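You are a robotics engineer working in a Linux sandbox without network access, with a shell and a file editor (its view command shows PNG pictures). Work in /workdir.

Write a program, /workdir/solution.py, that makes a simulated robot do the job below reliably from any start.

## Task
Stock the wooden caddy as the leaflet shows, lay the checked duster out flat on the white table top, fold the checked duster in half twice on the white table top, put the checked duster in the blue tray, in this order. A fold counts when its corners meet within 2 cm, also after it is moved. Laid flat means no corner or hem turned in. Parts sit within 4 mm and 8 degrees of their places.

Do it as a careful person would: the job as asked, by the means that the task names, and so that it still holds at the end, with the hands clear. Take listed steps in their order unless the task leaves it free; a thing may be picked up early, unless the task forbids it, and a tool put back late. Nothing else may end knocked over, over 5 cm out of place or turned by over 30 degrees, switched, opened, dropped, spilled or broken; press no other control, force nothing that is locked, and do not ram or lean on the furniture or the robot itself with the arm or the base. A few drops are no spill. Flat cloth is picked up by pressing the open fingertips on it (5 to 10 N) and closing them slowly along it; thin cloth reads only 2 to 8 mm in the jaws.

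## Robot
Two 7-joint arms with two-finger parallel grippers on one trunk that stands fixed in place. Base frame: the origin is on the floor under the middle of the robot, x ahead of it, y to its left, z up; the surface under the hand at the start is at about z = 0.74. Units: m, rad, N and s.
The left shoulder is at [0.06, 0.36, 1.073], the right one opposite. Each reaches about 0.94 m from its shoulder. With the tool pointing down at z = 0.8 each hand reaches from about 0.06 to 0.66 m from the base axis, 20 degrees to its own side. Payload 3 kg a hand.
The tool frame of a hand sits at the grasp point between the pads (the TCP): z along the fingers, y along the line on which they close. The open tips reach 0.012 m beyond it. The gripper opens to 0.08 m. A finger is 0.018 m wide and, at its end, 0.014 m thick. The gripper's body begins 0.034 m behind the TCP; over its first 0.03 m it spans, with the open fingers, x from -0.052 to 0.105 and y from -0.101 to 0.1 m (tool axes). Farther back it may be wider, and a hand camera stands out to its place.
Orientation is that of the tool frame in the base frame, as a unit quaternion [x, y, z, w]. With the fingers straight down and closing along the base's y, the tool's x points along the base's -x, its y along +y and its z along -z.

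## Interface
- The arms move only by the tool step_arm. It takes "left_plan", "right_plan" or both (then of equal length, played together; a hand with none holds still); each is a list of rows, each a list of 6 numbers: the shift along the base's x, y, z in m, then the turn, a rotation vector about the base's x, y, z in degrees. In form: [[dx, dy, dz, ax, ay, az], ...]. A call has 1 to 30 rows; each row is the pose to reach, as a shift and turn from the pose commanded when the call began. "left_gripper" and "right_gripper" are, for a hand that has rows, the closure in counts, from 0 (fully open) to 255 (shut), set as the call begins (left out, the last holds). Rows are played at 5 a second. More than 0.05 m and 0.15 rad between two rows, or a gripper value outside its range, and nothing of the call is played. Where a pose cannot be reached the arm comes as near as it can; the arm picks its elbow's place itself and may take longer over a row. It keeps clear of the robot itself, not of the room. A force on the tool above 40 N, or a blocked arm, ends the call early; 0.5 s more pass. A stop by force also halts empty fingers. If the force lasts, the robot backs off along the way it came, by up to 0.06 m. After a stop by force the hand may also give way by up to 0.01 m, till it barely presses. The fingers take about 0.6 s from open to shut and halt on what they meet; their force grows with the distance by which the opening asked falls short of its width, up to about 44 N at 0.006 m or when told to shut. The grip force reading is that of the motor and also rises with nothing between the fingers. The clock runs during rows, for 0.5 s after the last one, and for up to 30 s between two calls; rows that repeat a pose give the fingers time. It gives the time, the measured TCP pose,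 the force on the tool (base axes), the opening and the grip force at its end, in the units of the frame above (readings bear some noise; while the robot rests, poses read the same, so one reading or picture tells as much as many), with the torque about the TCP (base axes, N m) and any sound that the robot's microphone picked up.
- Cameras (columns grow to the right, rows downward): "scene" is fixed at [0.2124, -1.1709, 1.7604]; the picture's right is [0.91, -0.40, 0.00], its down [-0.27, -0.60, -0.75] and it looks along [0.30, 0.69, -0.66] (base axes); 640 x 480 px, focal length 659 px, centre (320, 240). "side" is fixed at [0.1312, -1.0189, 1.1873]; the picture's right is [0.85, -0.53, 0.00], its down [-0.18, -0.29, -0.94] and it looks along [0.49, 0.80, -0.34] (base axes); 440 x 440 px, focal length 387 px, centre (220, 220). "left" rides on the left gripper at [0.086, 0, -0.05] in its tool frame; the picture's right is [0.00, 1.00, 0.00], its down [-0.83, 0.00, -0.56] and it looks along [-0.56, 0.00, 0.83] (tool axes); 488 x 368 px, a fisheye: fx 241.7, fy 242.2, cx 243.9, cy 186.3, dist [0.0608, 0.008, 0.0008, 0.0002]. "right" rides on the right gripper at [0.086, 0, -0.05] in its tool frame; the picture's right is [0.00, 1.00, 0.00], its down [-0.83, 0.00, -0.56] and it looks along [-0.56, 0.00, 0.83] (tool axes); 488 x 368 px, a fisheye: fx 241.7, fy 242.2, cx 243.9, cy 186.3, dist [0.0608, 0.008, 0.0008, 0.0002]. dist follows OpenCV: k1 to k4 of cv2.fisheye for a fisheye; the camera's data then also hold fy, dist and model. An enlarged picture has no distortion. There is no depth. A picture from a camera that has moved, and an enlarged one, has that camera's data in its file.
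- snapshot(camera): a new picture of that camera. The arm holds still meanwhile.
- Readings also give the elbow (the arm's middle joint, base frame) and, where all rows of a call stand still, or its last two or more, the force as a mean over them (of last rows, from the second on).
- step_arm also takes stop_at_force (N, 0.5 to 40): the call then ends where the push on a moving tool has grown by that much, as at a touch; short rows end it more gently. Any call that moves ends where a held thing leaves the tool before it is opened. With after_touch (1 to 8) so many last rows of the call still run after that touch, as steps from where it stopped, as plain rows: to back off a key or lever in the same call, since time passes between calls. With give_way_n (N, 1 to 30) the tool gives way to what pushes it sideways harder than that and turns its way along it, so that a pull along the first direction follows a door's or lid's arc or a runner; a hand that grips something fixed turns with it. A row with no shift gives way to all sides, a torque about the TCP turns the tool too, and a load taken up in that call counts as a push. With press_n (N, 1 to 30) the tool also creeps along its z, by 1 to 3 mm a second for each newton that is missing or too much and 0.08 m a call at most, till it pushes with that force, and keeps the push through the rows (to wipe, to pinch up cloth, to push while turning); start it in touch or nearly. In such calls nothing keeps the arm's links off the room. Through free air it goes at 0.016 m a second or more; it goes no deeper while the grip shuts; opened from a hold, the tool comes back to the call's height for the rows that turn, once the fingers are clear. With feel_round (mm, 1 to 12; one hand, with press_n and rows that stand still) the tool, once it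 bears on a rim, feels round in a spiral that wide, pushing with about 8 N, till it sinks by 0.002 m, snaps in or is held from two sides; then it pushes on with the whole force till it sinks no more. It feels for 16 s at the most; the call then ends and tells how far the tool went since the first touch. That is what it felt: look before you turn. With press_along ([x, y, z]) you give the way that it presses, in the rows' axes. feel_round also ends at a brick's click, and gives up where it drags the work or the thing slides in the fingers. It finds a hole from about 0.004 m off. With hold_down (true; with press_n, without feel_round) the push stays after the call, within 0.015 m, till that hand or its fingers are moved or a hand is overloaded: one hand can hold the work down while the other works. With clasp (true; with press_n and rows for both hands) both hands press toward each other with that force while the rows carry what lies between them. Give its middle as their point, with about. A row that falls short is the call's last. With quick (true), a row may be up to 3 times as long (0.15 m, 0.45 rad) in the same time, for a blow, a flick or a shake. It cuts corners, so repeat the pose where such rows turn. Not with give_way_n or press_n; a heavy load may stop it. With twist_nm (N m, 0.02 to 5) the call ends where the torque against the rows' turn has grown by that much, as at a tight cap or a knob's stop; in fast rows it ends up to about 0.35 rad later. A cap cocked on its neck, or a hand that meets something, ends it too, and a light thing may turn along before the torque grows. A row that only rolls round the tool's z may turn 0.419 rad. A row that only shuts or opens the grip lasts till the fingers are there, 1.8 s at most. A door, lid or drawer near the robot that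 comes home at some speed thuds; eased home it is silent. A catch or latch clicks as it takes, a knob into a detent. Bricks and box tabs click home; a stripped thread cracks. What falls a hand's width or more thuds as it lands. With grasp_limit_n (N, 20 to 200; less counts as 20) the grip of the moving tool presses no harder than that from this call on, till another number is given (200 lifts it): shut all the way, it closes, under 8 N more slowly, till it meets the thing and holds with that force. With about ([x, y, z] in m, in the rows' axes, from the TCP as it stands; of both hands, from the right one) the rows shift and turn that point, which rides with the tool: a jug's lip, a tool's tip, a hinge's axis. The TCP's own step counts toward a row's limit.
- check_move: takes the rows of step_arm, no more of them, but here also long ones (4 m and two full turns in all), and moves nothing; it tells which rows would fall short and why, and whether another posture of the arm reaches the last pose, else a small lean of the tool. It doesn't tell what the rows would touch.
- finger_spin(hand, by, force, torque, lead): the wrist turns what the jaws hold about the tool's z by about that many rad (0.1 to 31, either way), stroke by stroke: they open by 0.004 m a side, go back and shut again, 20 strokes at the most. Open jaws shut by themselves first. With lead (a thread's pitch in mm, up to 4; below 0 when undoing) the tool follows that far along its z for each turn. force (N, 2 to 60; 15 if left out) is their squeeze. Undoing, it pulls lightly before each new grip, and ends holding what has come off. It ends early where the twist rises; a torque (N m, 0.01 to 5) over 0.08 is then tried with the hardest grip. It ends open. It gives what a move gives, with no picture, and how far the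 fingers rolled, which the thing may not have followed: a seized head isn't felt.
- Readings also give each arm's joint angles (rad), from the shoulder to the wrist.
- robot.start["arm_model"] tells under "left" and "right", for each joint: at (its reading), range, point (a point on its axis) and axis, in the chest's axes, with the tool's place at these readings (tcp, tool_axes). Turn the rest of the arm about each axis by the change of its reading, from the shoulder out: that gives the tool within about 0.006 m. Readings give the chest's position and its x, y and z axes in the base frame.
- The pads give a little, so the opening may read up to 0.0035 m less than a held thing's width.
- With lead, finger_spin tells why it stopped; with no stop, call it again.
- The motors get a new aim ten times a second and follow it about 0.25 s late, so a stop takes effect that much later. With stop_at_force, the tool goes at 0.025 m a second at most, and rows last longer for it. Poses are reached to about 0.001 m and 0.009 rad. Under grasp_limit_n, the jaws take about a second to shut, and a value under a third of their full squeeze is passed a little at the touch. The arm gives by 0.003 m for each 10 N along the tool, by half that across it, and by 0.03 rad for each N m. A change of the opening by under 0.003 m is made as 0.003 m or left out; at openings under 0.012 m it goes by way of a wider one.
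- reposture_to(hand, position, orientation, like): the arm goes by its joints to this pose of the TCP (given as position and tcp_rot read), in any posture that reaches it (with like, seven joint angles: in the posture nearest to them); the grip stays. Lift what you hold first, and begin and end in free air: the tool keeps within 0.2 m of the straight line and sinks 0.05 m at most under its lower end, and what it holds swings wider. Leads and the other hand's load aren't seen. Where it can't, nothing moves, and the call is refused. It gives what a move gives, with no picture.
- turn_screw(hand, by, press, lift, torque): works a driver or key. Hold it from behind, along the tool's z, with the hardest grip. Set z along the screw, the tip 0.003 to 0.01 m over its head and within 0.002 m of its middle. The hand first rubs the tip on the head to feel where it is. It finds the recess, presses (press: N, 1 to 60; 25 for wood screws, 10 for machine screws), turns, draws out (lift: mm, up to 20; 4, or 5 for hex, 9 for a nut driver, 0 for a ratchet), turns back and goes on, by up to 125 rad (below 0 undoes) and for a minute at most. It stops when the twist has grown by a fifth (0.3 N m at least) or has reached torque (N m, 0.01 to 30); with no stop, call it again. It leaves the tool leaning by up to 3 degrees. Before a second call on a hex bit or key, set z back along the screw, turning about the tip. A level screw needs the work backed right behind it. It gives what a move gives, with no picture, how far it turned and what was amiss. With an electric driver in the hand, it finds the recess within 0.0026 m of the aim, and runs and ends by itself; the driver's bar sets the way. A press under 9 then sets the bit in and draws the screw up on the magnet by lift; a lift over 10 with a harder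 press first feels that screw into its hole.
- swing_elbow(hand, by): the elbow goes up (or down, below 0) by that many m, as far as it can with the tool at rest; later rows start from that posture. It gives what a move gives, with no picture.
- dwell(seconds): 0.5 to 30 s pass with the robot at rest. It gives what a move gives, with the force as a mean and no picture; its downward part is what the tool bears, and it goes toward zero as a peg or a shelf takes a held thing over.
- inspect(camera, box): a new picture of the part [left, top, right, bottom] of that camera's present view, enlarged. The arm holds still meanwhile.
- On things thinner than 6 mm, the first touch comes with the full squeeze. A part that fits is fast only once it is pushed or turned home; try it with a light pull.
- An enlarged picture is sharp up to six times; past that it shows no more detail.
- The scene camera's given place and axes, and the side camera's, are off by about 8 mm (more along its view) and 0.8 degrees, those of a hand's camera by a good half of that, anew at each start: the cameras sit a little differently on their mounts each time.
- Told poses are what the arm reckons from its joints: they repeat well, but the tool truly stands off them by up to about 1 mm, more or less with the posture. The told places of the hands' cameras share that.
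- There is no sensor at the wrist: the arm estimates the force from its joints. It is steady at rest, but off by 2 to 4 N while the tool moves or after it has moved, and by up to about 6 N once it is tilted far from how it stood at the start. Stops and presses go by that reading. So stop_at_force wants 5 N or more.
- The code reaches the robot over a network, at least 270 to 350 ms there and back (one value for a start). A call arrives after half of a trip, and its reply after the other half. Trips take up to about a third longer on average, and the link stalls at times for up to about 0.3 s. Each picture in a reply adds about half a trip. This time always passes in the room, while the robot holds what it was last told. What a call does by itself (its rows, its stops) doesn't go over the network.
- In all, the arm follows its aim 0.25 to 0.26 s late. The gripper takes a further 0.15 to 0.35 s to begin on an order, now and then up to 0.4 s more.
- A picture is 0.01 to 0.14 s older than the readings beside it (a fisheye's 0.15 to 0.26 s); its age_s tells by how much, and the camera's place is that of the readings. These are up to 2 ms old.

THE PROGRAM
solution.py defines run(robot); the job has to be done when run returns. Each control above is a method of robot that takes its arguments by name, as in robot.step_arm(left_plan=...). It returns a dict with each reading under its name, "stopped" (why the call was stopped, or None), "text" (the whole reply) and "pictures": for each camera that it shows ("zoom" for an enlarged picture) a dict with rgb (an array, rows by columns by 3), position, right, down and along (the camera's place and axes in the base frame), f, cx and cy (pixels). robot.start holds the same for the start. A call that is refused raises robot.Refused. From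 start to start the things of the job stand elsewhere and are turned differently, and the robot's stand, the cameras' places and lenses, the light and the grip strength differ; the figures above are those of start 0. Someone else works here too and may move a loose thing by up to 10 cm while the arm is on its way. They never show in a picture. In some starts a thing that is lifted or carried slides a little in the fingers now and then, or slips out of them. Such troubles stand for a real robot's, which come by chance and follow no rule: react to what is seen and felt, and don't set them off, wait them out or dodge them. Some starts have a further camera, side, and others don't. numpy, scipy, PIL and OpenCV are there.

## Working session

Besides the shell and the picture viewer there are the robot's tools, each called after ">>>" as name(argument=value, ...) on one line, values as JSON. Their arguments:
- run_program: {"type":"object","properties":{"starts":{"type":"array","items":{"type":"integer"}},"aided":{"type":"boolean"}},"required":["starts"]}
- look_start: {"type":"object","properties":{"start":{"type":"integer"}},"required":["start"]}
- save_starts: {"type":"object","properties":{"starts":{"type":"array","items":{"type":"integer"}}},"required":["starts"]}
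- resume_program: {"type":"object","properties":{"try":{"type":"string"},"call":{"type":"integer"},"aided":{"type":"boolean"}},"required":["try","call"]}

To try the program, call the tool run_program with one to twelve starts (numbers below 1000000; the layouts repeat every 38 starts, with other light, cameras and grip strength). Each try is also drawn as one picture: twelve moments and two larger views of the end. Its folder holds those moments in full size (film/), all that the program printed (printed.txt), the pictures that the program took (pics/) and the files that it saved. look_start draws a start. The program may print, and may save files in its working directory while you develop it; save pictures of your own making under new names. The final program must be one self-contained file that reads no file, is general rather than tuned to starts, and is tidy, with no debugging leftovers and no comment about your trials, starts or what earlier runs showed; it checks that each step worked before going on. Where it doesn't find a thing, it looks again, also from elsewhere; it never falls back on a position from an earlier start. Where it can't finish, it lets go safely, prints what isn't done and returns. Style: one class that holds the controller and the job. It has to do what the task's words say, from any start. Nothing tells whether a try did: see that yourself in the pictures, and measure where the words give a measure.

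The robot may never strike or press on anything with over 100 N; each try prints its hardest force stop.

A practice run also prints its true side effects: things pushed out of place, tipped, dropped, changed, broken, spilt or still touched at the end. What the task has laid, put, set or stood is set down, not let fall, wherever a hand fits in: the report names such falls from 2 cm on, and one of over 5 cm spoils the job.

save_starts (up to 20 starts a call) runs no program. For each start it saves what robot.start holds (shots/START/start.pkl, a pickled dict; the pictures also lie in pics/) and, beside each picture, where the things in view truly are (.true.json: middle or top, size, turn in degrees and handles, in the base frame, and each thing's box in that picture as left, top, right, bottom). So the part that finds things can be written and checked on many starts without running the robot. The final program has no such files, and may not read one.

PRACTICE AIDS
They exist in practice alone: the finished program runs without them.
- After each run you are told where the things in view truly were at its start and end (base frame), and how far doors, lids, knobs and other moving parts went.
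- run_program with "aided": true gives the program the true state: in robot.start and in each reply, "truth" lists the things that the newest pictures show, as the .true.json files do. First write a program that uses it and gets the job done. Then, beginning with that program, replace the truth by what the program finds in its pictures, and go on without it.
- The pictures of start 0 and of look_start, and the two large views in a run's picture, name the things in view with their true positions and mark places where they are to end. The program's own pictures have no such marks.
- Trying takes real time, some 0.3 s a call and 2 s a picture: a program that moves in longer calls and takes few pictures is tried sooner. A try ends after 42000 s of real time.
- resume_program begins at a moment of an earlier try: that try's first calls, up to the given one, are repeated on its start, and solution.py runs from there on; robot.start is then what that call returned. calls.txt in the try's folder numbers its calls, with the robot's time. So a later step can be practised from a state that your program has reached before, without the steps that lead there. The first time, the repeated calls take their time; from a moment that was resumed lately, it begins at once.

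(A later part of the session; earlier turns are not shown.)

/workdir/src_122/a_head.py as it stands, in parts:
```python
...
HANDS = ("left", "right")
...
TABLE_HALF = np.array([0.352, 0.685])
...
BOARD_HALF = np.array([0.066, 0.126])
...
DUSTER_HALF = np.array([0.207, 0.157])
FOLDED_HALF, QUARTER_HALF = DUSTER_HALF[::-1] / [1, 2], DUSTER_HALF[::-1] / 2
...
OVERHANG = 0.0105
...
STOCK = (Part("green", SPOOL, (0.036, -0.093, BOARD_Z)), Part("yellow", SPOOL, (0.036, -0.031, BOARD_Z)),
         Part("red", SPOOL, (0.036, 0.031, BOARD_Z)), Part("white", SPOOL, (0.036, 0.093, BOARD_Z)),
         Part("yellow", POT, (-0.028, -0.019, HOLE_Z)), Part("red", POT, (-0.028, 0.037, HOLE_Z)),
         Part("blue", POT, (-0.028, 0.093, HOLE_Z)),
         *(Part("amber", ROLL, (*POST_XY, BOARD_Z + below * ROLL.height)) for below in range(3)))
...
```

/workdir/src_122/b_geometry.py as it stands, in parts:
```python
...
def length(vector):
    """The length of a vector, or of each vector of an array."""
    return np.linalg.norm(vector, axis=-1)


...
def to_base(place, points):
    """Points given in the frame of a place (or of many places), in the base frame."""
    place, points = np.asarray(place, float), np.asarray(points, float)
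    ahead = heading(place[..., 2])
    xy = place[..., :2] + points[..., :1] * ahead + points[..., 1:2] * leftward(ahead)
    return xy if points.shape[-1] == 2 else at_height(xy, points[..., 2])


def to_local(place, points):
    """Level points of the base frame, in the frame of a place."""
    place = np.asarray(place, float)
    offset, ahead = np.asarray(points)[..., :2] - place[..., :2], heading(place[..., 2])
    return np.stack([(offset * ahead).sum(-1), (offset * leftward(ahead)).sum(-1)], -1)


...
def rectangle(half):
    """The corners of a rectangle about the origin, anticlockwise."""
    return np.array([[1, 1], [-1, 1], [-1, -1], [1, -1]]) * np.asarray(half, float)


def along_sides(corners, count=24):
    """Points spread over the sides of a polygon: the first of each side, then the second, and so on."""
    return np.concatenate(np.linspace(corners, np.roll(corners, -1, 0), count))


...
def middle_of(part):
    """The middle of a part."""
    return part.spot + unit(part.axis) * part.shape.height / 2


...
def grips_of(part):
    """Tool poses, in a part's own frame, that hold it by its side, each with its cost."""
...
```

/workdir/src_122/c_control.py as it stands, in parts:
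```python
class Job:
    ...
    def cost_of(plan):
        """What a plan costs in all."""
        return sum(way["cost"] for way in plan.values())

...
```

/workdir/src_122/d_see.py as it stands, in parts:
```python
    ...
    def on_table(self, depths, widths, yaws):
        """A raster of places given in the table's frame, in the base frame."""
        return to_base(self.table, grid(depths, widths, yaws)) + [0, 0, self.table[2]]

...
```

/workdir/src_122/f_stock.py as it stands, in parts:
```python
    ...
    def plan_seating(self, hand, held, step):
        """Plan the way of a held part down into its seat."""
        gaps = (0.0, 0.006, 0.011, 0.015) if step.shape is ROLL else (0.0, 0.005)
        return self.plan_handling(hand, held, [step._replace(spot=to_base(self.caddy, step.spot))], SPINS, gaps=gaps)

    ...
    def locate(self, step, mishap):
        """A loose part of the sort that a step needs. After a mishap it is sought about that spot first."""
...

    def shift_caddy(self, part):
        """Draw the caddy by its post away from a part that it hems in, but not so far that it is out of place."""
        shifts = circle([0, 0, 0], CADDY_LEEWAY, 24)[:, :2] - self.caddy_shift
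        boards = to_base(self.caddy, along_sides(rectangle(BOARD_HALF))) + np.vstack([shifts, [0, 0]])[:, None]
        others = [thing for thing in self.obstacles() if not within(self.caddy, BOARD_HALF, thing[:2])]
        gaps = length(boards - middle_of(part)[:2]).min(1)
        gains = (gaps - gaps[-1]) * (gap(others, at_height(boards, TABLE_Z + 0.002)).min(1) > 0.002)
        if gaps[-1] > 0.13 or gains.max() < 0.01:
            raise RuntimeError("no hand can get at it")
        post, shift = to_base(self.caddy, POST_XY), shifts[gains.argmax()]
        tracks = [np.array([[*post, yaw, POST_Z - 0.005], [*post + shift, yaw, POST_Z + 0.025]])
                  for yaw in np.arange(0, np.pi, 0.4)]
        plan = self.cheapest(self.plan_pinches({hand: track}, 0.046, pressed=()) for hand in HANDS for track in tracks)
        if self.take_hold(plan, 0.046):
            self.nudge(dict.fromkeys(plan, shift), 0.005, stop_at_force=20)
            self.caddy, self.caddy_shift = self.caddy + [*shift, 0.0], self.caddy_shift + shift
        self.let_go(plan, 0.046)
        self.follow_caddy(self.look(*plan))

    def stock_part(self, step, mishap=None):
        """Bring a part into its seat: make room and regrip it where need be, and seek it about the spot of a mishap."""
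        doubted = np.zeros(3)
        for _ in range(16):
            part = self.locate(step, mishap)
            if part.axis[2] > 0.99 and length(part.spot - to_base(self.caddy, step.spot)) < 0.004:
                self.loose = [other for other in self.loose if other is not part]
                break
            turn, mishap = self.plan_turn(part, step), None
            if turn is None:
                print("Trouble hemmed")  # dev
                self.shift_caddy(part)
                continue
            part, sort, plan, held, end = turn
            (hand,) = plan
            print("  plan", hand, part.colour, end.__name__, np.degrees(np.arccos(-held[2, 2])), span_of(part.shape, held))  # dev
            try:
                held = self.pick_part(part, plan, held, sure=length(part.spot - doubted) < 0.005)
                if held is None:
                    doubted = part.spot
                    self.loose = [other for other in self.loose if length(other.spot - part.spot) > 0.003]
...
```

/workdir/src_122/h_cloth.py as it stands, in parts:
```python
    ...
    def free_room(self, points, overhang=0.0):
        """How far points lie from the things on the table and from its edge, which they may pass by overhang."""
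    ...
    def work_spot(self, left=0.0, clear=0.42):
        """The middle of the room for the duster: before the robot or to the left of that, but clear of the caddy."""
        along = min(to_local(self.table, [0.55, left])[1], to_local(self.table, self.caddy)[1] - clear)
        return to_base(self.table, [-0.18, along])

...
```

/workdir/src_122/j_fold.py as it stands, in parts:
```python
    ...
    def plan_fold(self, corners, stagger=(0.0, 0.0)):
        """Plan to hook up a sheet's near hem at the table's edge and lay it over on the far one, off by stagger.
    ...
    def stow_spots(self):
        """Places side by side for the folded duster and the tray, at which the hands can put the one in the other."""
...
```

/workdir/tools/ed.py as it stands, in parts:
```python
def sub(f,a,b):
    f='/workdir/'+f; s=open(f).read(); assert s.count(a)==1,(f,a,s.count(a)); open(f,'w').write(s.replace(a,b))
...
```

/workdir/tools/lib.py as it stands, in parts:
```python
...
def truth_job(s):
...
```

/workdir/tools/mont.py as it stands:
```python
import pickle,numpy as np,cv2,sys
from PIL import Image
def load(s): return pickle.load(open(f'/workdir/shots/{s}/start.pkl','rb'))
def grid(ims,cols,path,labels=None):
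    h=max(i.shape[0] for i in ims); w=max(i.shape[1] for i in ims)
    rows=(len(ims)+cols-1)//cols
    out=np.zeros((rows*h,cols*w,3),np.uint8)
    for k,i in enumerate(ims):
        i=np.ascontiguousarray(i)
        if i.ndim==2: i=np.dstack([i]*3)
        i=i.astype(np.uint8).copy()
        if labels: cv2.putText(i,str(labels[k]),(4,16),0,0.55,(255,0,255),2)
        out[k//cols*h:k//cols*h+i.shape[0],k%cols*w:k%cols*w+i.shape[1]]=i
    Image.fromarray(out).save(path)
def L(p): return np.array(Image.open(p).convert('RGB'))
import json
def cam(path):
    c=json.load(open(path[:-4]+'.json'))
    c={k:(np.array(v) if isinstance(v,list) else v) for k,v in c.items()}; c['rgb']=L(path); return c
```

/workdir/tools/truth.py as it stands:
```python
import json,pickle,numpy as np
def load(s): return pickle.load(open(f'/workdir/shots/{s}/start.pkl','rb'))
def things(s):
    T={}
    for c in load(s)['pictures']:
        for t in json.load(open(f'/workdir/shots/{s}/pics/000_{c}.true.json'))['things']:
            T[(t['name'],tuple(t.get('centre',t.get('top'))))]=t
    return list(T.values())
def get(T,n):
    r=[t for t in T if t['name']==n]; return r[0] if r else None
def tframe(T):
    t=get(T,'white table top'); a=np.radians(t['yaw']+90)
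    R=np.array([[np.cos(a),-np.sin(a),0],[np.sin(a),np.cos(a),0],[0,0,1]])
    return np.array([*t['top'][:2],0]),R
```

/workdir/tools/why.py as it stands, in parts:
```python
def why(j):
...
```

```bash
cd /workdir && ls -d runs/*_start{10,48,86,124,162,200,238,276} 2>/dev/null; for d in $(ls -d runs/*_start{10,48,86,124,162,200,238,276} 2>/dev/null); do echo == $d; grep -a "Not done\|Trouble\|STAGE" $d/printed.txt | cut -c1-200 | tail -5; done; cat tools/t10.py | head -60; cat tools/layouts.py | head -30
```

```text
runs/017_start10
== runs/017_start10
from lib import *
exec(open('why.py').read())
for s in range(38):
    T=TR.things(s); t=TR.get(T,'white table top'); t0=np.array([*t.get('centre',t.get('top'))[:2],np.radians(t['yaw']+90)]); E=np.array([*to_base(t0,[-TABLE_HALF[0],0]),t0[2]])
    c=TR.get(T,'wooden caddy'); l=TR.get(T,'leaflet')
    print(s,'yaw %.2f'%t0[2],'robot',to_local(E,[0,0]).round(2),'L',to_local(E,[0.06,0.36]).round(2),'R',to_local(E,[0.06,-0.36]).round(2),'caddy',to_local(E,c['centre']).round(2),round(c['yaw']-t['yaw']),'%.2f'%length(np.subtract(c['centre'][:2],[0.06,0.36])))
j=truth_job(10); j.loose=[]; j.seated=list(STOCK); j.tray=j.on_table([-0.15],[-0.54],[0.0])[0]; why(j)
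for y in (-0.12,-0.06):
    place=j.on_table([DUSTER_HALF[0]-OVERHANG-TABLE_HALF[0]],[y],[0.0])[0]; C=to_base(place,rectangle(DUSTER_HALF)); p=j.plan_fold(C)
    print('%.2f room %.3f'%(y,j.free_room(along_sides(C),1).min()),p and round(j.cost_of(p),1), C.round(2).tolist())
import sys; sys.path.insert(0,'/workdir/tools')
from truth import *; from mont import grid; import cv2
def rect(c,size,yaw):
    a=np.radians(yaw); u=np.array([np.cos(a),np.sin(a)]); v=np.array([-u[1],u[0]])
    return np.array([np.array(c[:2])+i*u*size[0]/2+j*v*size[1]/2 for i,j in ((1,1),(1,-1),(-1,-1),(-1,1))])
S=130
def px(P): P=np.array(P); return np.round(np.stack([(1.0-P[...,1])*S,(1.25-P[...,0])*S],-1)).astype(np.int32)
def draw(s):
    T=things(s); im=np.full((int(1.3*S),2*S,3),90,np.uint8)
    t=get(T,'white table top'); cv2.fillPoly(im,[px(rect(t['top'],t['size'],t['yaw']))],(230,230,230))
    for n,c in (('wooden caddy',(170,120,40)),('blue tray',(0,60,220)),('caddy leaflet',(150,150,110))):
        t=get(T,n)
        if t: cv2.fillPoly(im,[px(rect(t['centre'],t['size'],t['yaw']))],c)
    for y in (.36,-.36): cv2.circle(im,tuple(px([.06,y]).tolist()),int(.8*S),(0,160,0)); cv2.circle(im,tuple(px([.06,y]).tolist()),3,(0,0,0),-1)
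    d=get(T,'checked duster')
    if d: cv2.circle(im,tuple(px(d['centre'][:2]).tolist()),5,(220,0,0),-1)
    return im
if __name__=='__main__': grid([draw(s) for s in range(38)],7,'/workdir/view/b.png',list(range(38)))
```

```bash
cd /workdir && cat src/h_cloth.py
```

```text
    # ------------------------------------------------------------ handling cloth

    def free_room(self, points, overhang=0.0):
        """How far points lie from the things on the table and from its edge, which they may pass by overhang."""
        raster = level_grid(self.table, 0.85, 0.005, TABLE_Z)[..., :2]
        things = [block(self.tray, TRAY_HALF, TABLE_Z), *self.obstacles()]
        room = np.min([(TABLE_HALF + overhang - np.abs(to_local(self.table, raster))).min(-1),
                       *(side_gap(thing, raster) for thing in things)], 0)
        cells = np.moveaxis((points - raster[0, 0]) / 0.005, -1, 0)[::-1]
        return ndimage.map_coordinates(room, cells, order=1, cval=-1)

    def work_spot(self, left=0.0, clear=0.42):
        """The middle of the room for the duster: before the robot or to the left of that, but clear of the caddy."""
        along = min(to_local(self.table, [0.55, left])[1], to_local(self.table, self.caddy)[1] - clear)
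        return to_base(self.table, [-0.18, along])

    def reaching(self, hand, position, yaw, lean):
        """A tool pose that leans toward yaw by lean, tilted outward or inward as far as the arm needs."""
        shoulder = self.arms[hand]["points"][0]
        for tilt in np.arange(0.0, 0.9, 0.06) * np.sign(length(position[:2] - shoulder[:2]) - 0.45):
            pose = tool_pose(position, yaw, lean * heading(yaw) + tilt * unit(position[:2] - shoulder[:2]))
            hub, fingers = transform(pose, [0, 0, -0.207]) - shoulder, pose[:3, 2]
            if 0.23 < length(hub - 0.088 * unit(hub - fingers * (hub @ fingers))) < 0.695:
                break
        return pose

    def plan_pinches(self, tracks, opening, leaning=np.inf, pressed=(0,)):
        """Plan for hands to come down on the first place of their tracks, follow them and rise from the last.

        A track's rows are x, y, yaw and z; the jaws close across the yaw. A hand may lean in the first rows.
        In the pressed rows its fingertips are level, and its arm is stretched far enough to press gently.
        """
        choices = {}
        for hand, track in tracks.items():
            if pressed and length(track[0, :2] - self.shoulder(hand)) < PRESS_REACH:
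                return None
            choices[hand] = []
            for flip, lean in grid([0.0, np.pi], [0.0, 0.2, -0.2, 0.4, -0.4, 0.6]):
                path = [self.reaching(hand, row[[0, 1, 3]], row[2] + flip, lean * (k < leaning))
                        for k, row in enumerate(track)]
                path = [shifted(pose, 0.035 * abs(pose[2, 1])) for pose in path]
                for k in pressed:
                    path[k] = tool_pose(track[k, [0, 1, 3]], track[k, 2] + flip, lean * heading(track[k, 2] + flip))
                choices[hand].append((2 * abs(lean) + 20 * abs(path[0][2, 1]),
                                      [shifted(path[0], HOVER), *path, shifted(path[-1], HOVER)]))
        return self.plan(choices, opening, 0.005)

    def follow(self, plan, first, last, step, **options):
        """Take the hands through a stretch of their planned paths."""
        return self.move({hand: way["path"][first:last] for hand, way in plan.items()}, step, **options)

    def nudge(self, shifts, step=0.01, **options):
        """Shift hands, each by its own level vector and, if a third number is given, upward."""
        return self.move({hand: [shifted(self.aim[hand], sum(shift[2:]), shift)] for hand, shift in shifts.items()},
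                         step, **options)

    def bear_down(self, hands):
        """Feel gently for the cloth and press the fingertips on it. Returns whether all hands found it.

        Fingers chatter where they press hard on thin cloth, and jam on the bare table, so they keep just off that.
        """
        shifts = {}
        for hand in hands:
            self.nudge({hand: (0, 0, -0.012)}, 0.0015, stop_at_force=5)
            thickness = tip_height(self.pose(hand), self.opening(hand) / 2) - TABLE_Z
            shifts[hand] = (0, 0, 0.0008 if thickness < 0.0007 else -min(0.0008 + 0.35 * thickness, 0.003))
        self.nudge(shifts, settle=2, stop_at_force=40)
        if max(shifts.values())[2] > 0: print("Trouble bare")  # dev
        return all(up < 0 for _, _, up in shifts.values())

    def ease_off(self, hands):
        """Take the push off the fingertips."""
        self.nudge(dict.fromkeys(hands, (0, 0, 0.009)), 0.02, settle=2)
        self.aim.update({hand: self.pose(hand) for hand in hands})

    def slide(self, plan, opening):
        """Press the fingertips on the duster and slide it as planned, or as far as it goes easily. Gives its turn."""
        self.come_down(plan, opening)
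        if self.bear_down(plan):
            self.move({hand: [shifted(pose, self.aim[hand][2, 3] - pose[2, 3]) for pose in way["path"][2:-1]]
                       for hand, way in plan.items()}, 0.005, stop_at_force=25)
            if self.readings["stopped"]: print("Trouble slide stopped")  # dev
        self.ease_off(plan)
        self.withdraw(plan)
        return next(turn_between(way["path"][1], self.aim[hand])[2] for hand, way in plan.items())

    def come_down(self, plan, opening):
        """Bring the open fingers down to the first place of a plan."""
        self.take_up(plan)
        self.move({hand: [way["path"][0], *(shifted(way["path"][1], up) for up in (0.014, 0.005, 0.0))]
                   for hand, way in plan.items()}, 0.025, opening=opening)

    def take_hold(self, plan, opening):
        """Come down round a rigid thing as planned and shut the jaws on it. Tells whether they got there."""
        self.take_up(plan)
        self.move({hand: [way["path"][0], shifted(way["path"][1], 0.03)] for hand, way in plan.items()},
                  opening=opening)
        if self.follow(plan, 1, 2, 0.005, stop_at_force=8):
            return False
        self.set_jaws(plan, 0.0, grasp_limit_n=200)
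        return True

    def pinch(self, plan, opening):
        """Pinch up cloth where a plan comes down. A hand that misses it tries once more, with its jaws wider."""
        self.come_down(plan, opening)
        self.gather(plan)
        for hand in plan:
            if self.opening(hand) < THINNEST:
                print("Trouble repinch")  # dev
                self.set_jaws([hand], WIDE_SPAN)
                self.gather([hand])
        self.check_hold(plan)

    def gather(self, hands):
        """Press the open fingertips on the cloth just under them and shut them along it."""
        self.bear_down(hands)
        if self.set_jaws(hands, 0.0, grasp_limit_n=200, stop_at_force=30):
            self.set_jaws(hands, 0.0)
        self.ease_off(hands)

    def check_hold(self, hands):
        """Make sure that hands have cloth in their jaws."""
        if min(map(self.opening, hands)) < THINNEST:
            raise RuntimeError("it is not in the fingers")

    def withdraw(self, hands):
        """Raise hands off the cloth, and a little apart if they are two."""
        middle = np.mean([self.aim[hand][:2, 3] for hand in hands], 0)
        self.move({hand: [shifted(self.aim[hand], 0.7 * HOVER),
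                          shifted(self.aim[hand], HOVER, 0.025 * unit(self.aim[hand][:2, 3] - middle))]
                   for hand in hands}, 0.025, exact=False)

    def let_go(self, hands, opening):
        """Open the jaws and rise."""
        self.set_jaws(hands, opening)
        self.move({hand: [shifted(self.aim[hand], HOVER)] for hand in hands}, 0.025, exact=False)

    def put_down(self):
        """After a mishap, bring what the hands still hold well over the table, lower it and let go."""
        hands = [hand for hand in HANDS
                 if self.opening(hand) < 0.02 or self.aim[hand][2, 3] < CARRY_Z or len(self.load[hand])]
        if any(THINNEST < self.opening(hand) < 0.02 or len(self.load[hand]) for hand in hands):
            for up, aside in ((0.0, 0.0), (0.06, 0.0), (0.0, 0.1), (0.0, -0.1)):
                spots = np.array([self.aim[hand][:3, 3] for hand in hands])
                inward = max(0.2 - TABLE_HALF[0] - to_local(self.table, spots)[:, 0].max(), 0)
                with suppress(RuntimeError):
                    self.nudge(dict.fromkeys(hands, (0, 0, max(PINCH_Z + 0.01 - spots[:, 2].min(), 0))), exact=False)
                    self.nudge(dict.fromkeys(hands, to_base([0, 0, self.table[2]], [inward, aside, up])), 0.025)
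                    break
            spots = np.array([self.aim[hand][:3, 3] for hand in hands])
            low = PINCH_Z + 0.03 if self.free_room(spots[:, :2], 0.2).min() > 0.1 else CARRY_Z
            with suppress(RuntimeError):
                self.nudge(dict.fromkeys(hands, (0, 0, min(low - spots[:, 2].min(), 0))), 0.025)
        for hand in hands:
            with suppress(RuntimeError):
                self.let_go([hand], TIP_SPAN)

    def lay_track(self, hold, end, hang, kind, heights):
        """Rows of x, y, yaw and z along which cloth is lifted at hold and drawn out flat to end.

        Either its tail is set on the table, or all of it is lowered before the table and drawn "in" over the edge.
        heights tell how far it rises straight up, how high it is drawn along and how high that ends.
        """
        rise, low, last = heights
        if kind == "in":
            edge = to_local(self.table, end)[0] + TABLE_HALF[0]
            slope = [(edge + 0.05, hang + 0.015), (edge + 0.05, low + 0.02), (edge, low), (0.05, low)]
        else:
            landed = (hang - 0.065, hang - 0.035) if kind == "out" else (0.6 * hang + 0.7 * DRAG, 0.7 * hang)
            slope = [(hang + DRAG, hang + 0.015), landed, (0.13, 0.11), (0.06, 0.05)]
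        way = to_base(end, [-slope[0][0], 0.0, end[2]]) - hold
        aloft = hold + way * [[0.0, 0.0, 0.0], [0.25, 0.25, 0.6], [0.6, 0.6, 1.0]]
        rows = [[*place, PINCH_Z + up + 0.015] for place, up in zip(aloft, (rise, (rise + 2 * hang) / 3, hang))]
        slope += [(0.005, low), (0.0, last)]
        return np.array(rows + [[*to_base(end, [-back, 0.0, end[2]]), PINCH_Z + up] for back, up in slope])

    def lay_ends(self, grip, hang, width, kind, goal):
        """The places to which a grip may draw cloth, and how ill each suits for room, reach and its goal.

        It is drawn "in" over the table's edge, "out" till its leading hem has passed the edge, or just "on" the table.
        """
        depth, spares, yaws = {"in": (hang + EDGE_GAP, np.arange(-0.03, 0.14, 0.01), [0]),
                               "out": (-0.015, np.zeros(1), [180]),
                               "on": (0.04, np.arange(0.0, 0.5, 0.02), range(-180, 180, 10))}[kind]
        ends = self.on_table(depth + spares - TABLE_HALF[0], np.arange(-0.6, 0.6, 0.02), np.radians(yaws))
        cloth = grid(np.linspace(-hang - DRAG - 0.1 * (kind == "out"), 0.03, 8), np.linspace(-0.5, 0.5, 7) * width)
        room = self.free_room(to_base(ends[:, None], cloth), kind != "on").reshape(-1, 8, 7)
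        costs = 2 * np.exp(-room[:, 1:].min((1, 2)) / 0.025) + 3 * length(to_base(ends, [-0.45 * hang, 0.0]) - goal)
        spares = to_local(self.table, ends)[:, 0] + TABLE_HALF[0] - depth
        costs += np.exp(-room.min((1, 2)) / 0.03) * (kind != "in")
        costs += np.maximum(5 * spares, -15 * spares) * (kind != "on")
        for (hand, pinch), (back, least, most) in itertools.product(grip.items(), (
                (0.0, 0.25, 0.815), (hang - INSET, 0.42, 0.9), (hang + DRAG, 0.25, 0.9))):
            arm = to_base(ends, pinch[:2] - [back, 0]) - self.shoulder(hand)
            costs += 30 * ((length(arm) - 0.7).clip(0) ** 2 + (least - length(arm)).clip(0) + (length(arm) > most))
            if len(grip) == 2:
                askew = wrap(ends[:, 2] + bearing(pinch[:2]) - bearing(arm))
                costs += 100 * (0.12 + 0.2 * back - SIDE[hand] * 2 * length(pinch[:2]) * askew).clip(0) ** 2
        return ends, costs

    def plan_lay(self, grips, hang, width, opening, heights, goal=None):
        """Plan to lift cloth and draw it out flat where there is most room. Gives the cost, the plan and its end.

        grips are the (hold, grip, kinds) to choose from: the hold (x, y, yaw, z) faces the way the cloth is to be
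        drawn, the grip gives each hand's pinch (x, y, yaw) in its frame, and kinds tells what each kind of lay costs.
        """
        options = []
        for hold, grip, kinds in grips:
            start = self.plan_pinches(tracks_of(grip, hold[None]), opening)
            for kind in kinds if start else ():
                ends, costs = self.lay_ends(grip, hang, width, kind, self.work_spot() if goal is None else goal)
                facing = bearing(grip["left"][:2]) - np.pi / 2 if len(grip) == 2 else -hold[2]
                turns = wrap(ends[:, 2] + facing) - wrap(hold[2] + facing)
                costs += kinds[kind] + 0.15 * np.abs(turns) + self.cost_of(start)
                for _ in range(6 if kind == "on" else 3):
                    best = costs.argmin()
                    end = np.r_[ends[best, :2], hold[2] + turns[best]]
                    tracks = tracks_of(grip, np.vstack([hold, self.lay_track(hold[:3], end, hang, kind, heights)]))
                    options += [(costs[best], end, tracks, np.inf, kind), (costs[best] + 2, end, tracks, 3, kind)]
                    costs[length(ends[:, :2] - ends[best, :2]) + 0.15 * np.abs(turns - turns[best]) < 0.055] = np.inf
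        for cost, end, tracks, leaning, kind in sorted(options, key=lambda option: option[0])[:20]:
            plan = cost < 25 and self.plan_pinches(tracks, opening, leaning)
            if plan:
                print("  lay", round(cost, 2), *tracks, end, kind, leaning, round(self.cost_of(plan), 1))  # dev
                return cost, plan, end
        raise RuntimeError("the hands cannot lay it out")
```

```bash
cd /workdir/tools && cat lib.py | head -60; cat why.py; timeout 300 python3 t10.py
```

```text
import sys,glob,types,pickle,time; sys.path.insert(0,'/workdir/tools')
import numpy as np, cv2
import truth as TR
from mont import grid as montage, L
np.set_printoptions(precision=4,suppress=True,linewidth=170)
exec(''.join(open(f).read() for f in sorted(glob.glob('/workdir/src/[a-y]_*.py'))))
def job(s):
    return Job(types.SimpleNamespace(start=TR.load(s)))
def start_views(j): return [j.view_of(p,c) for c,p in j.robot.start['pictures'].items()]
def u8(im): return np.nan_to_num(im).clip(0,255).astype(np.uint8)
def topshow(im): return np.ascontiguousarray(u8(im).swapaxes(0,1)[::-1,::-1])
def unpack(x):
    if isinstance(x,dict): return {k:(v.astype(np.float32) if k in('image','whole') else unpack(v)) for k,v in x.items()}
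    if isinstance(x,(list,tuple)): return [unpack(v) for v in x]
    return x
def undump(p): return unpack(pickle.load(open(p,'rb')))
class Fake:
    """kinematic stand-in for the robot"""
    class Refused(Exception): pass
    def __init__(s,n): s.start=TR.load(n); s.job=None; s.n=0
    def put(s,h,q):
        T=s.job.flange(h,q[None])[0]; return {h+'_position':T[:3,3],h+'_tcp_rot':Rotation.from_matrix(T[:3,:3]).as_quat(),h+'_joint angles':q,'stopped':None,'text':''}
    def reposture_to(s,hand,like,**k): s.n+=1; return s.put(hand,np.array(like))
    def snapshot(s,camera): return {'pictures':{camera:s.start['pictures'][camera]}}
    def step_arm(s,**a):
        r={}
        for h in HANDS:
            if h+'_plan' in a:
                q=s.job.joints(h)[None]; T=s.job.aim[h]
                for row in a[h+'_plan']:
                    q,ok=s.job.solve(h,q,rigid(Rotation.from_rotvec(row[3:],degrees=True).as_matrix()@T[:3,:3],T[:3,3]+row[:3])[None],3)
                r.update(s.put(h,q[0]))
                if h+'_gripper' in a: r[h+'_gripper_width']=max(0.003,0.08*(1-a[h+'_gripper']/255))
        return r
def fake(n):
    r=Fake(n); r.job=Job(r); return r.job

def recal(j,S,more=()):
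    for h in HANDS:
        V,c=S[h]; j.mount[h]=np.eye(4)
        for v in V: j.remount(v)
        j.fit_mount(h,V,j.track_features(V,c))
    for v in [*S['survey'],*more]: j.remount(v)

def truth_job(s):
    j=fake(s); T=TR.things(s); V=start_views(j)
    def pl(n):
        t=TR.get(T,n); return np.array([*t.get('centre',t.get('top'))[:2],np.radians(t['yaw']+90)])
    j.table=pl('white table top'); j.tray=pl('tray'); j.find_leaflet(V)
    for h in HANDS: j.park(h)
    j.caddy=pl('wooden caddy')
    for t in T:
        for sh in (SPOOL,POT,ROLL):
            if sh.name in t['name']: j.loose.append(Part(t['name'].split()[0],sh,at_height(t['centre'],TABLE_Z)))
    j.T=T
    return j
exec(open('/workdir/dev/hook.py').read())
def pic_view(j,f):
    import json
    p=json.load(open(f[:-4]+'.json')); p['rgb']=L(f); cam=f.split('_')[-1][:-4]
def why(j):
    plan=j.plan
    def logged(choices,opening=FULL_OPEN,margin=0.01,obstacles=None,swings=(0.0,-0.7,0.7)):
        r=plan(choices,opening,margin,obstacles,swings); obs=j.obstacles() if obstacles is None else obstacles
        fine=subdivide({h:np.array([p for _,p in o]) for h,o in choices.items()},0.06,0.35); out=[]
        for h,o in choices.items():
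            idx,el=np.tile(np.arange(len(o)),len(swings)),np.repeat(swings,len(o)); course,able=j.trace(h,fine[h][idx],el)
            if not able.any():
                far=max(k for k in range(0,fine[h].shape[1]) if k==0 or j.trace(h,fine[h][idx][:,:k],el)[1].any()); out+=[h,'reach stops at %d/%d'%(far,fine[h].shape[1]),fine[h][0,far,:3,3].round(2)]; continue
            c,rad=j.body(h,course[able].reshape(-1,7),opening); c=c.reshape(able.sum(),course.shape[1],-1,3); room=j.room(c,rad,obs); b=room.min(1).argmax(); k=room[b].argmin()
            each=np.array([gap([ob],c[b,k])-rad for ob in obs])
            out+=[h,'able %d ok %d best %.3f at %d/%d obs %s %.3f'%(able.sum(),(room.min(1)>=margin).sum(),room[b,k],k,room.shape[1],np.unravel_index(each.argmin(),each.shape),each.min())]
        print('   why',bool(r),*out); return r
    j.plan=logged
0 yaw 0.03 robot [-0.37  0.12] L [-0.29  0.48] R [-0.32 -0.24] caddy [0.3  0.32] 2 0.62
1 yaw -0.17 robot [-0.39 -0.  ] L [-0.39  0.36] R [-0.27 -0.35] caddy [0.31 0.36] 176 0.70
2 yaw 0.21 robot [-0.44  0.05] L [-0.31  0.39] R [-0.46 -0.31] caddy [0.3  0.41] 0 0.61
3 yaw 0.07 robot [-0.44  0.13] L [-0.36  0.48] R [-0.41 -0.24] caddy [0.35 0.37] 9 0.71
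4 yaw 0.03 robot [-0.41  0.1 ] L [-0.34  0.46] R [-0.37 -0.26] caddy [0.3  0.36] 11 0.65
5 yaw 0.12 robot [-0.35  0.09] L [-0.24  0.44] R [-0.33 -0.28] caddy [0.29 0.39] 1 0.54
6 yaw -0.19 robot [-0.39  0.02] L [-0.4   0.38] R [-0.26 -0.32] caddy [0.35 0.41] -13 0.75
7 yaw -0.03 robot [-0.36  0.11] L [-0.31  0.47] R [-0.29 -0.25] caddy [0.29 0.37] 4 0.61
8 yaw -0.05 robot [-0.48  0.  ] L [-0.44  0.37] R [-0.4  -0.35] caddy [0.33 0.42] 5 0.77
9 yaw -0.17 robot [-0.37 -0.14] L [-0.37  0.23] R [-0.25 -0.48] caddy [0.3  0.41] 0 0.70
10 yaw -0.58 robot [-0.44  0.04] L [-0.58  0.38] R [-0.19 -0.23] caddy [0.31 0.41] -11 0.90
11 yaw -0.19 robot [-0.42  0.03] L [-0.43  0.4 ] R [-0.3  -0.31] caddy [0.3 0.4] -1 0.73
12 yaw -0.14 robot [-0.38  0.01] L [-0.37  0.37] R [-0.27 -0.34] caddy [0.35 0.34] -6 0.72
13 yaw 0.23 robot [-0.38  0.07] L [-0.24  0.41] R [-0.4  -0.29] caddy [0.36 0.39] 3 0.59
14 yaw -0.23 robot [-0.37  0.03] L [-0.39  0.39] R [-0.23 -0.31] caddy [0.35 0.42] 2 0.73
15 yaw -0.05 robot [-0.45 -0.  ] L [-0.41  0.36] R [-0.37 -0.36] caddy [0.31 0.32] 5 0.72
16 yaw -0.24 robot [-0.33  0.02] L [-0.36  0.38] R [-0.19 -0.32] caddy [0.3  0.42] 181 0.66
17 yaw 0.09 robot [-0.39  0.09] L [-0.3   0.45] R [-0.36 -0.27] caddy [0.33 0.35] 10 0.64
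18 yaw 0.07 robot [-0.32  0.01] L [-0.23  0.37] R [-0.28 -0.35] caddy [0.28 0.28] 175 0.52
19 yaw 0.21 robot [-0.39  0.12] L [-0.26  0.46] R [-0.41 -0.24] caddy [0.31 0.27] 8 0.59
20 yaw 0.05 robot [-0.31  0.06] L [-0.24  0.42] R [-0.27 -0.3 ] caddy [0.31 0.36] 5 0.55
21 yaw -0.05 robot [-0.39 -0.01] L [-0.35  0.35] R [-0.31 -0.37] caddy [0.28 0.35] 177 0.64
22 yaw -0.10 robot [-0.42  0.02] L [-0.4   0.38] R [-0.33 -0.33] caddy [0.36 0.4 ] 5 0.76
23 yaw -0.12 robot [-0.3   0.07] L [-0.29  0.44] R [-0.2  -0.28] caddy [0.35 0.34] 175 0.64
24 yaw -0.19 robot [-0.33  0.04] L [-0.34  0.41] R [-0.2 -0.3] caddy [0.36 0.42] -3 0.70
25 yaw -0.26 robot [-0.37 -0.03] L [-0.41  0.34] R [-0.22 -0.36] caddy [0.29 0.45] 3 0.71
26 yaw -0.12 robot [-0.34 -0.26] L [-0.32  0.1 ] R [-0.24 -0.61] caddy [0.37 0.39] 2 0.75
27 yaw 0.21 robot [-0.4  -0.11] L [-0.27  0.23] R [-0.42 -0.47] caddy [0.31 0.41] -14 0.60
28 yaw -0.07 robot [-0.45  0.05] L [-0.42  0.41] R [-0.37 -0.3 ] caddy [0.33 0.34] -1 0.75
29 yaw -0.07 robot [-0.32  0.13] L [-0.28  0.49] R [-0.23 -0.23] caddy [0.32 0.3 ] 157 0.64
30 yaw -0.16 robot [-0.37  0.1 ] L [-0.36  0.47] R [-0.25 -0.24] caddy [0.31 0.41] 0 0.67
31 yaw -0.09 robot [-0.31  0.07] L [-0.28  0.44] R [-0.22 -0.28] caddy [0.32 0.35] 6 0.61
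32 yaw 0.07 robot [-0.39  0.04] L [-0.3  0.4] R [-0.36 -0.32] caddy [0.28 0.45] 0 0.59
33 yaw 0.00 robot [-0.48  0.07] L [-0.42  0.43] R [-0.42 -0.29] caddy [0.32 0.29] -1 0.75
34 yaw 0.23 robot [-0.35  0.04] L [-0.21  0.37] R [-0.37 -0.33] caddy [0.33 0.39] -7 0.54
35 yaw 0.21 robot [-0.4  0.1] L [-0.26  0.44] R [-0.41 -0.27] caddy [0.31 0.3 ] 185 0.59
36 yaw 0.21 robot [-0.33 -0.04] L [-0.2  0.3] R [-0.35 -0.4 ] caddy [0.3  0.43] -2 0.52
37 yaw 0.00 robot [-0.43  0.12] L [-0.37  0.48] R [-0.37 -0.24] caddy [0.36 0.26] -1 0.76
   why False left reach stops at 26/30 [ 0.56 -0.39  0.76] right reach stops at 0/30 [ 0.21 -0.5   0.81]
   why False left reach stops at 19/26 [ 0.58 -0.41  0.87] right reach stops at 0/26 [ 0.21 -0.5   0.81]
   why False left reach stops at 18/25 [ 0.59 -0.41  0.87] right reach stops at 0/25 [ 0.21 -0.5   0.81]
   why False left reach stops at 17/25 [ 0.57 -0.4   0.9 ] right reach stops at 0/25 [ 0.21 -0.5   0.81]
-0.12 room 0.145 None [[0.7, -0.46], [0.36, -0.24], [0.19, -0.5], [0.53, -0.73]]
   why False left reach stops at 27/30 [ 0.62 -0.36  0.76] right reach stops at 0/30 [ 0.25 -0.45  0.81]
   why False left reach stops at 20/26 [ 0.65 -0.38  0.83] right reach stops at 0/26 [ 0.25 -0.45  0.81]
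   why False left reach stops at 18/25 [ 0.62 -0.36  0.87] right reach stops at 0/25 [ 0.25 -0.45  0.81]
   why False left reach stops at 18/25 [ 0.63 -0.37  0.87] right reach stops at 0/25 [ 0.25 -0.45  0.81]
-0.06 room 0.101 None [[0.74, -0.41], [0.39, -0.19], [0.22, -0.45], [0.57, -0.68]]
```

```bash
cd /workdir/tools && cat > t11.py <<'EOF'
from lib import *
exec(open('why.py').read())
j=truth_job(10); j.loose=[]; j.seated=list(STOCK); j.tray=j.on_table([-0.15],[-0.54],[0.0])[0]; why(j)
E=np.array([*to_base(j.table,[-TABLE_HALF[0],0]),j.table[2]])
print('leaflet',to_local(E,j.leaflet),j.leaflet[2]-E[2],'caddy',to_local(E,j.caddy),j.caddy[2]-E[2])
print('work',to_local(E,j.work_spot()))
for half in (DUSTER_HALF,FOLDED_HALF):
  print('HALF',half)
  for y in (0.02,0.05,0.08,0.11,0.14,0.2):
    place=j.on_table([half[0]-OVERHANG-TABLE_HALF[0]],[y],[0.0])[0]; C=to_base(place,rectangle(half)); p=j.plan_fold(C)
    print('%.2f room %.3f'%(y,j.free_room(along_sides(C),1).min()),p and (round(j.cost_of(p),1),j.draw))
try: print([to_local(E,p) for p in j.stow_spots()])
except RuntimeError as e: print(e)
EOF
timeout 500 python3 t11.py | cut -c1-230
```

```text
leaflet [0.4729 0.3824] -0.01218046172659537 caddy [0.3126 0.4096] -0.19198621771937618
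work [ 0.172  -0.0104]
HALF [0.207 0.157]
   why False left reach stops at 27/30 [ 0.66 -0.29  0.76] right reach stops at 10/30 [ 0.2  -0.32  0.76]
   why False left reach stops at 20/26 [ 0.69 -0.31  0.83] right able 4 ok 2 best 0.005 at 9/26 obs (np.int64(11), np.int64(23)) 0.278
   why False left reach stops at 20/26 [ 0.7  -0.32  0.83] right able 4 ok 4 best 0.010 at 9/26 obs (np.int64(11), np.int64(23)) 0.275
   why False left reach stops at 19/25 [ 0.71 -0.32  0.83] right able 4 ok 4 best 0.014 at 2/25 obs (np.int64(11), np.int64(23)) 0.263
0.02 room 0.067 None
   why False left able 8 ok 0 best -0.024 at 27/30 obs (np.int64(29), np.int64(23)) 0.019 right able 1 ok 0 best -0.013 at 11/30 obs (np.int64(11), np.int64(0)) 0.361
   why False left reach stops at 20/26 [ 0.71 -0.28  0.83] right able 7 ok 6 best 0.014 at 2/26 obs (np.int64(11), np.int64(23)) 0.292
   why False left reach stops at 19/25 [ 0.71 -0.29  0.83] right able 6 ok 5 best 0.014 at 2/25 obs (np.int64(11), np.int64(23)) 0.292
   why False left reach stops at 19/25 [ 0.72 -0.3   0.83] right able 7 ok 6 best 0.014 at 2/25 obs (np.int64(11), np.int64(23)) 0.292
0.05 room 0.066 None
   why False left able 40 ok 0 best -0.025 at 26/29 obs (np.int64(29), np.int64(23)) 0.000 right able 8 ok 6 best 0.014 at 2/29 obs (np.int64(14), np.int64(26)) 0.281
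   why False left reach stops at 19/25 [ 0.72 -0.26  0.83] right able 9 ok 9 best 0.020 at 9/25 obs (np.int64(11), np.int64(23)) 0.312
   why False left reach stops at 19/25 [ 0.73 -0.27  0.83] right able 9 ok 9 best 0.025 at 9/25 obs (np.int64(11), np.int64(23)) 0.309
   why False left reach stops at 19/25 [ 0.74 -0.27  0.83] right able 13 ok 13 best 0.026 at 2/25 obs (np.int64(11), np.int64(23)) 0.299
0.08 room 0.037 None
   why False left able 64 ok 0 best -0.025 at 26/29 obs (np.int64(29), np.int64(23)) -0.006 right able 11 ok 9 best 0.020 at 11/29 obs (np.int64(11), np.int64(23)) 0.390
   why False left reach stops at 19/25 [ 0.74 -0.23  0.83] right able 20 ok 18 best 0.026 at 2/25 obs (np.int64(14), np.int64(26)) 0.281
   why False left reach stops at 19/25 [ 0.75 -0.24  0.83] right able 20 ok 18 best 0.026 at 2/25 obs (np.int64(14), np.int64(26)) 0.281
   why False left reach stops at 19/25 [ 0.76 -0.25  0.83] right able 19 ok 18 best 0.028 at 0/25 obs (np.int64(11), np.int64(23)) 0.327
0.11 room 0.007 None
   why False left able 69 ok 0 best -0.026 at 26/29 obs (np.int64(14), np.int64(0)) 0.005 right able 17 ok 16 best 0.020 at 11/29 obs (np.int64(14), np.int64(8)) 0.387
   why False left reach stops at 19/25 [ 0.75 -0.21  0.83] right able 20 ok 20 best 0.033 at 2/25 obs (np.int64(14), np.int64(26)) 0.283
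   why False left reach stops at 19/25 [ 0.76 -0.21  0.83] right able 21 ok 20 best 0.033 at 2/25 obs (np.int64(14), np.int64(26)) 0.283
   why False left reach stops at 19/25 [ 0.77 -0.22  0.83] right able 23 ok 22 best 0.034 at 2/25 obs (np.int64(14), np.int64(8)) 0.307
0.14 room -0.019 None
   why False left able 75 ok 0 best -0.022 at 26/29 obs (np.int64(14), np.int64(0)) -0.022 right able 28 ok 27 best 0.028 at 11/29 obs (np.int64(14), np.int64(8)) 0.358
   why False left reach stops at 19/24 [ 0.82 -0.18  0.79] right able 21 ok 21 best 0.033 at 2/24 obs (np.int64(14), np.int64(8)) 0.243
   why False left reach stops at 18/24 [ 0.8  -0.16  0.83] right able 21 ok 21 best 0.033 at 2/24 obs (np.int64(14), np.int64(8)) 0.243
   why False left reach stops at 18/24 [ 0.8  -0.17  0.83] right able 21 ok 14 best 0.034 at 2/24 obs (np.int64(14), np.int64(8)) 0.254
0.20 room -0.059 None
HALF [0.157  0.1035]
   why False left able 69 ok 55 best 0.023 at 23/26 obs (np.int64(14), np.int64(23)) 0.097 right able 5 ok 4 best 0.014 at 2/26 obs (np.int64(14), np.int64(26)) 0.286
   why False left reach stops at 20/24 [ 0.63 -0.33  0.76] right able 10 ok 10 best 0.015 at 9/24 obs (np.int64(11), np.int64(23)) 0.306
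   why False left reach stops at 20/24 [ 0.63 -0.34  0.76] right able 10 ok 10 best 0.020 at 9/24 obs (np.int64(11), np.int64(23)) 0.303
   why False left reach stops at 18/23 [ 0.63 -0.33  0.79] right able 13 ok 13 best 0.025 at 8/23 obs (np.int64(11), np.int64(23)) 0.301
0.02 room 0.157 None
   why False left able 70 ok 56 best 0.032 at 22/25 obs (np.int64(29), np.int64(26)) 0.091 right able 12 ok 9 best 0.019 at 10/25 obs (np.int64(11), np.int64(23)) 0.367
   why False left reach stops at 19/23 [ 0.64 -0.31  0.76] right able 21 ok 17 best 0.026 at 2/23 obs (np.int64(14), np.int64(26)) 0.285
   why False left reach stops at 20/24 [ 0.65 -0.31  0.76] right able 21 ok 18 best 0.026 at 2/24 obs (np.int64(14), np.int64(26)) 0.285
   why False left reach stops at 19/23 [ 0.66 -0.32  0.76] right able 21 ok 19 best 0.026 at 2/23 obs (np.int64(14), np.int64(26)) 0.285
0.05 room 0.127 None
   why True left able 70 ok 63 best 0.033 at 22/25 obs (np.int64(29), np.int64(23)) 0.053 right able 19 ok 15 best 0.025 at 10/25 obs (np.int64(14), np.int64(26)) 0.365
0.08 room 0.098 (np.float64(2.5), np.float64(0.10990000000000001))
   why True left able 71 ok 64 best 0.034 at 2/25 obs (np.int64(14), np.int64(8)) 0.157 right able 25 ok 24 best 0.033 at 2/25 obs (np.int64(14), np.int64(26)) 0.267
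0.11 room 0.068 (np.float64(1.6), np.float64(0.10990000000000001))
   why True left able 74 ok 67 best 0.034 at 2/24 obs (np.int64(14), np.int64(8)) 0.141 right able 29 ok 27 best 0.034 at 2/24 obs (np.int64(14), np.int64(8)) 0.260
0.14 room 0.039 (np.float64(0.7), np.float64(0.10990000000000001))
   why False left able 68 ok 26 best 0.008 at 19/23 obs (np.int64(14), np.int64(1)) 0.008 right able 33 ok 30 best 0.034 at 2/23 obs (np.int64(14), np.int64(8)) 0.210
   why False left reach stops at 19/22 [ 0.75 -0.2   0.76] right able 29 ok 27 best 0.034 at 2/22 obs (np.int64(14), np.int64(8)) 0.210
   why False left reach stops at 20/23 [ 0.76 -0.21  0.76] right able 29 ok 27 best 0.034 at 2/23 obs (np.int64(14), np.int64(8)) 0.210
   why False left reach stops at 20/23 [ 0.77 -0.21  0.76] right able 29 ok 27 best 0.034 at 2/23 obs (np.int64(14), np.int64(8)) 0.210
0.20 room -0.020 None
   why False left reach stops at 21/30 [ 0.55 -0.45  0.94] right able 15 ok 15 best 0.006 at 27/30 obs (np.int64(12), np.int64(1)) 0.006
   why False left reach stops at 22/32 [ 0.55 -0.47  0.94] right able 17 ok 17 best 0.006 at 29/32 obs (np.int64(12), np.int64(1)) 0.006
   why False left reach stops at 22/32 [ 0.53 -0.47  0.94] right able 18 ok 14 best 0.006 at 29/32 obs (np.int64(12), np.int64(1)) 0.006
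   why False left reach stops at 22/33 [ 0.53 -0.44  0.94] right able 21 ok 17 best 0.006 at 30/33 obs (np.int64(12), np.int64(1)) 0.006
   why False left reach stops at 21/30 [ 0.56 -0.42  0.94] right able 17 ok 17 best 0.005 at 27/30 obs (np.int64(12), np.int64(1)) 0.005
   why False left reach stops at 22/31 [ 0.56 -0.44  0.94] right able 18 ok 18 best 0.005 at 28/31 obs (np.int64(12), np.int64(1)) 0.005
   why False left reach stops at 22/33 [ 0.51 -0.5   0.94] right able 16 ok 14 best 0.006 at 30/33 obs (np.int64(12), np.int64(1)) 0.006
   why False left reach stops at 22/33 [ 0.52 -0.47  0.94] right able 17 ok 15 best 0.006 at 30/33 obs (np.int64(12), np.int64(1)) 0.006
   why True left able 15 ok 13 best 0.004 at 27/30 obs (np.int64(12), np.int64(2)) 0.004 right able 26 ok 26 best 0.005 at 27/30 obs (np.int64(12), np.int64(1)) 0.005
[array([0.065 , 0.1896]), array([ 0.155 , -0.0604])]
```

```bash
cd /workdir && grep -n -A22 "^def grips_of" src/b_geometry.py; grep -n -A12 "^def makeshift_grips" src/b_geometry.py; cat dev/f5.py dev/r0.py dev/s1.py; cat tools/ed.py
```

```text
473:def grips_of(part):
474-    """Tool poses, in a part's own frame, that hold it by its side, each with its cost."""
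475-    shape, grips = part.shape, []
476-    if stands(part):
477-        for lean in (0.0, 0.25, -0.25, 0.38, 0.5, -0.5, 0.62, -0.62, 0.75):
478-            grips.append((2 * abs(lean), tool_pose([0, 0, shape.grip], 0.0, (lean, 0.0))))
479-        for lean in np.outer([0.32, 0.44, 0.56, 0.69, 0.8, 0.87], [1, -1]).ravel():
480-            grips.append((2 + 2 * abs(lean), tool_pose([-0.006 * lean, 0, shape.grip + 0.002], 0.0, (lean, 0.0))))
481-        return grips
482-    for lean in np.outer([0.0, 0.3, 0.6, 0.7, 0.8, 1.57, 2.35, 2.45, 2.55], [1, -1]).ravel()[1:]:
483-        along = shape.height / 2 + 0.6 * np.cos(lean) * (shape.grip - shape.height / 2)
484-        cost = abs(abs(lean) - np.arccos(np.clip(part.axis[2], -1, 1)))
485-        grips.append((cost, tool_pose([0, 0, along], 0.0, (lean, 0.0))))
486-    return grips
487-
488-
489-def makeshift_grips(shape):
490-    """Grips, as grips_of gives them, that will do to move a lying part: slanted, askew or by its ends."""
491-    above = tool_pose([-0.006, 0, shape.height / 2], 0.0, (np.pi / 2, 0.0))
492-    return [(3 + 3 * abs(np.sin(2 * skew)) + abs(lean),
493-             above @ rigid(Rotation.from_euler("ZY", [skew, lean]).as_matrix(), (0, 0, 0)))
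494-            for skew, lean in grid(np.radians(np.arange(0, 360, 22.5)), [0.0, 0.3, 0.55, -0.45])]
495-
489:def makeshift_grips(shape):
490-    """Grips, as grips_of gives them, that will do to move a lying part: slanted, askew or by its ends."""
491-    above = tool_pose([-0.006, 0, shape.height / 2], 0.0, (np.pi / 2, 0.0))
492-    return [(3 + 3 * abs(np.sin(2 * skew)) + abs(lean),
493-             above @ rigid(Rotation.from_euler("ZY", [skew, lean]).as_matrix(), (0, 0, 0)))
494-            for skew, lean in grid(np.radians(np.arange(0, 360, 22.5)), [0.0, 0.3, 0.55, -0.45])]
495-
496-
497-def hull_of(part, margin=0.003):
498-    """Points that span a part (or each of many)."""
499-    points = np.vstack([circle([0, 0, up + np.sign(up - 0.01) * margin], radius + margin, 24)
500-                        for radius, up in part.shape.rims])
501-    pose = pose_of(part)
class Enough(BaseException): pass
def run(robot):
    job=setup(robot); note=job.note_duster; job.rounds=30; job.draw=0
    def counted(*a):
        note(*a)
        if time.time()-job.t0>5400 and not job.folded or job.ndust>90: job.drag_tray=lambda g:None; raise Enough
    job.note_duster=counted
    try:
        try: job.stock_caddy(); print('STAGE stocked',job.ncall)
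        except RuntimeError as e: print('STAGE stock FAILED',e); dump('stocked',state(job)); raise Enough
        dump('stocked',state(job))
        job.tidy_duster()
        for h in HANDS: job.park(h)
    except Enough: pass
    except Exception: traceback.print_exc(file=sys.stdout)
    dump('state',state(job))
def run(robot):
    job=setup(robot); job.rounds=40; job.draw=0
    try:
        job.stock_caddy(); job.tidy_duster()
        for h in HANDS: job.park(h)
    except Exception: traceback.print_exc(file=sys.stdout)
def run(robot):
    job=resume(robot); job.rounds=30; job.draw=0
    try:
        for step in STOCK[len(job.seated):]:
            print('STEP',step.colour,step.shape.name); job.stock_part(step)
        print('STAGE stocked',job.ncall)
        for h in HANDS: job.park(h)
    except Exception: traceback.print_exc(file=sys.stdout)
    dump('state',state(job))
def sub(f,a,b):
    f='/workdir/'+f; s=open(f).read(); assert s.count(a)==1,(f,a,s.count(a)); open(f,'w').write(s.replace(a,b))
def between(f,a,b,new):
    f='/workdir/'+f; s=open(f).read(); i=s.index(a); j=s.index(b,i) if b else len(s); open(f,'w').write(s[:i]+new+s[j:])
```

```bash
cd /workdir && python3 - <<'EOF'
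exec(open('tools/ed.py').read())
sub('src/f_stock.py','''    def shift_caddy(self, part):
        """Draw the caddy by its post away from a part that it hems in, but not so far that it is out of place."""
''','''    def can_seat(self, step):
        """Whether a hand reaches a step's seat with any grip, once the loose parts are out of the way."""
        loose, self.loose = self.loose, []
        able = any(self.plan_seating(hand, np.linalg.inv(grip), step) for _, grip in grips_of(step) for hand in HANDS)
        self.loose = loose
        return able

    def shift_caddy(self, spot):
        """Draw the caddy by its post away from a spot beside it, but not so far that it is out of place."""
''')
sub('src/f_stock.py','gaps = length(boards - middle_of(part)[:2]).min(1)','gaps = length(boards - spot[:2]).min(1)')
sub('src/f_stock.py','self.shift_caddy(part)\n','self.shift_caddy(middle_of(part))\n')
sub('src/f_stock.py','''        for _ in range(16):
            part = self.locate(step, mishap)
''','''        for _ in range(16):
            if not self.can_seat(step):
                print("Trouble far seat")  # dev
                self.shift_caddy(to_base(self.caddy, [BOARD_HALF[0] + 0.1, 0.0]))
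                continue
            part = self.locate(step, mishap)
''')
EOF
cd tools && cat > t12.py <<'EOF'
from lib import *
for s in [10,8,22,28,33,37,6,26]:
    j=truth_job(s); out=[]
    for shift in (0,0.04):
        j.caddy=to_base(j.caddy,[-shift,0,j.caddy[2]]); r=''
        t=time.time()
        for k,step in enumerate(STOCK):
            j.seated=list(STOCK[:k]); r+=str(int(j.can_seat(step)))
        out.append((r,round(time.time()-t,1)))
    print(s,out)
EOF
timeout 550 python3 t12.py
```

```text
10 [('1110110111', 3.2), ('1110111111', 2.6)]
8 [('1111111111', 1.5), ('1111111111', 1.4)]
22 [('1111111111', 1.5), ('1111111111', 1.4)]
28 [('1111111111', 1.3), ('1111111111', 1.2)]
33 [('1111111111', 1.3), ('1111111111', 1.3)]
37 [('1111111111', 1.3), ('1111111111', 1.3)]
6 [('1111111111', 1.2), ('1111111111', 1.2)]
26 [('1111111111', 1.2), ('1111111111', 1.2)]
```

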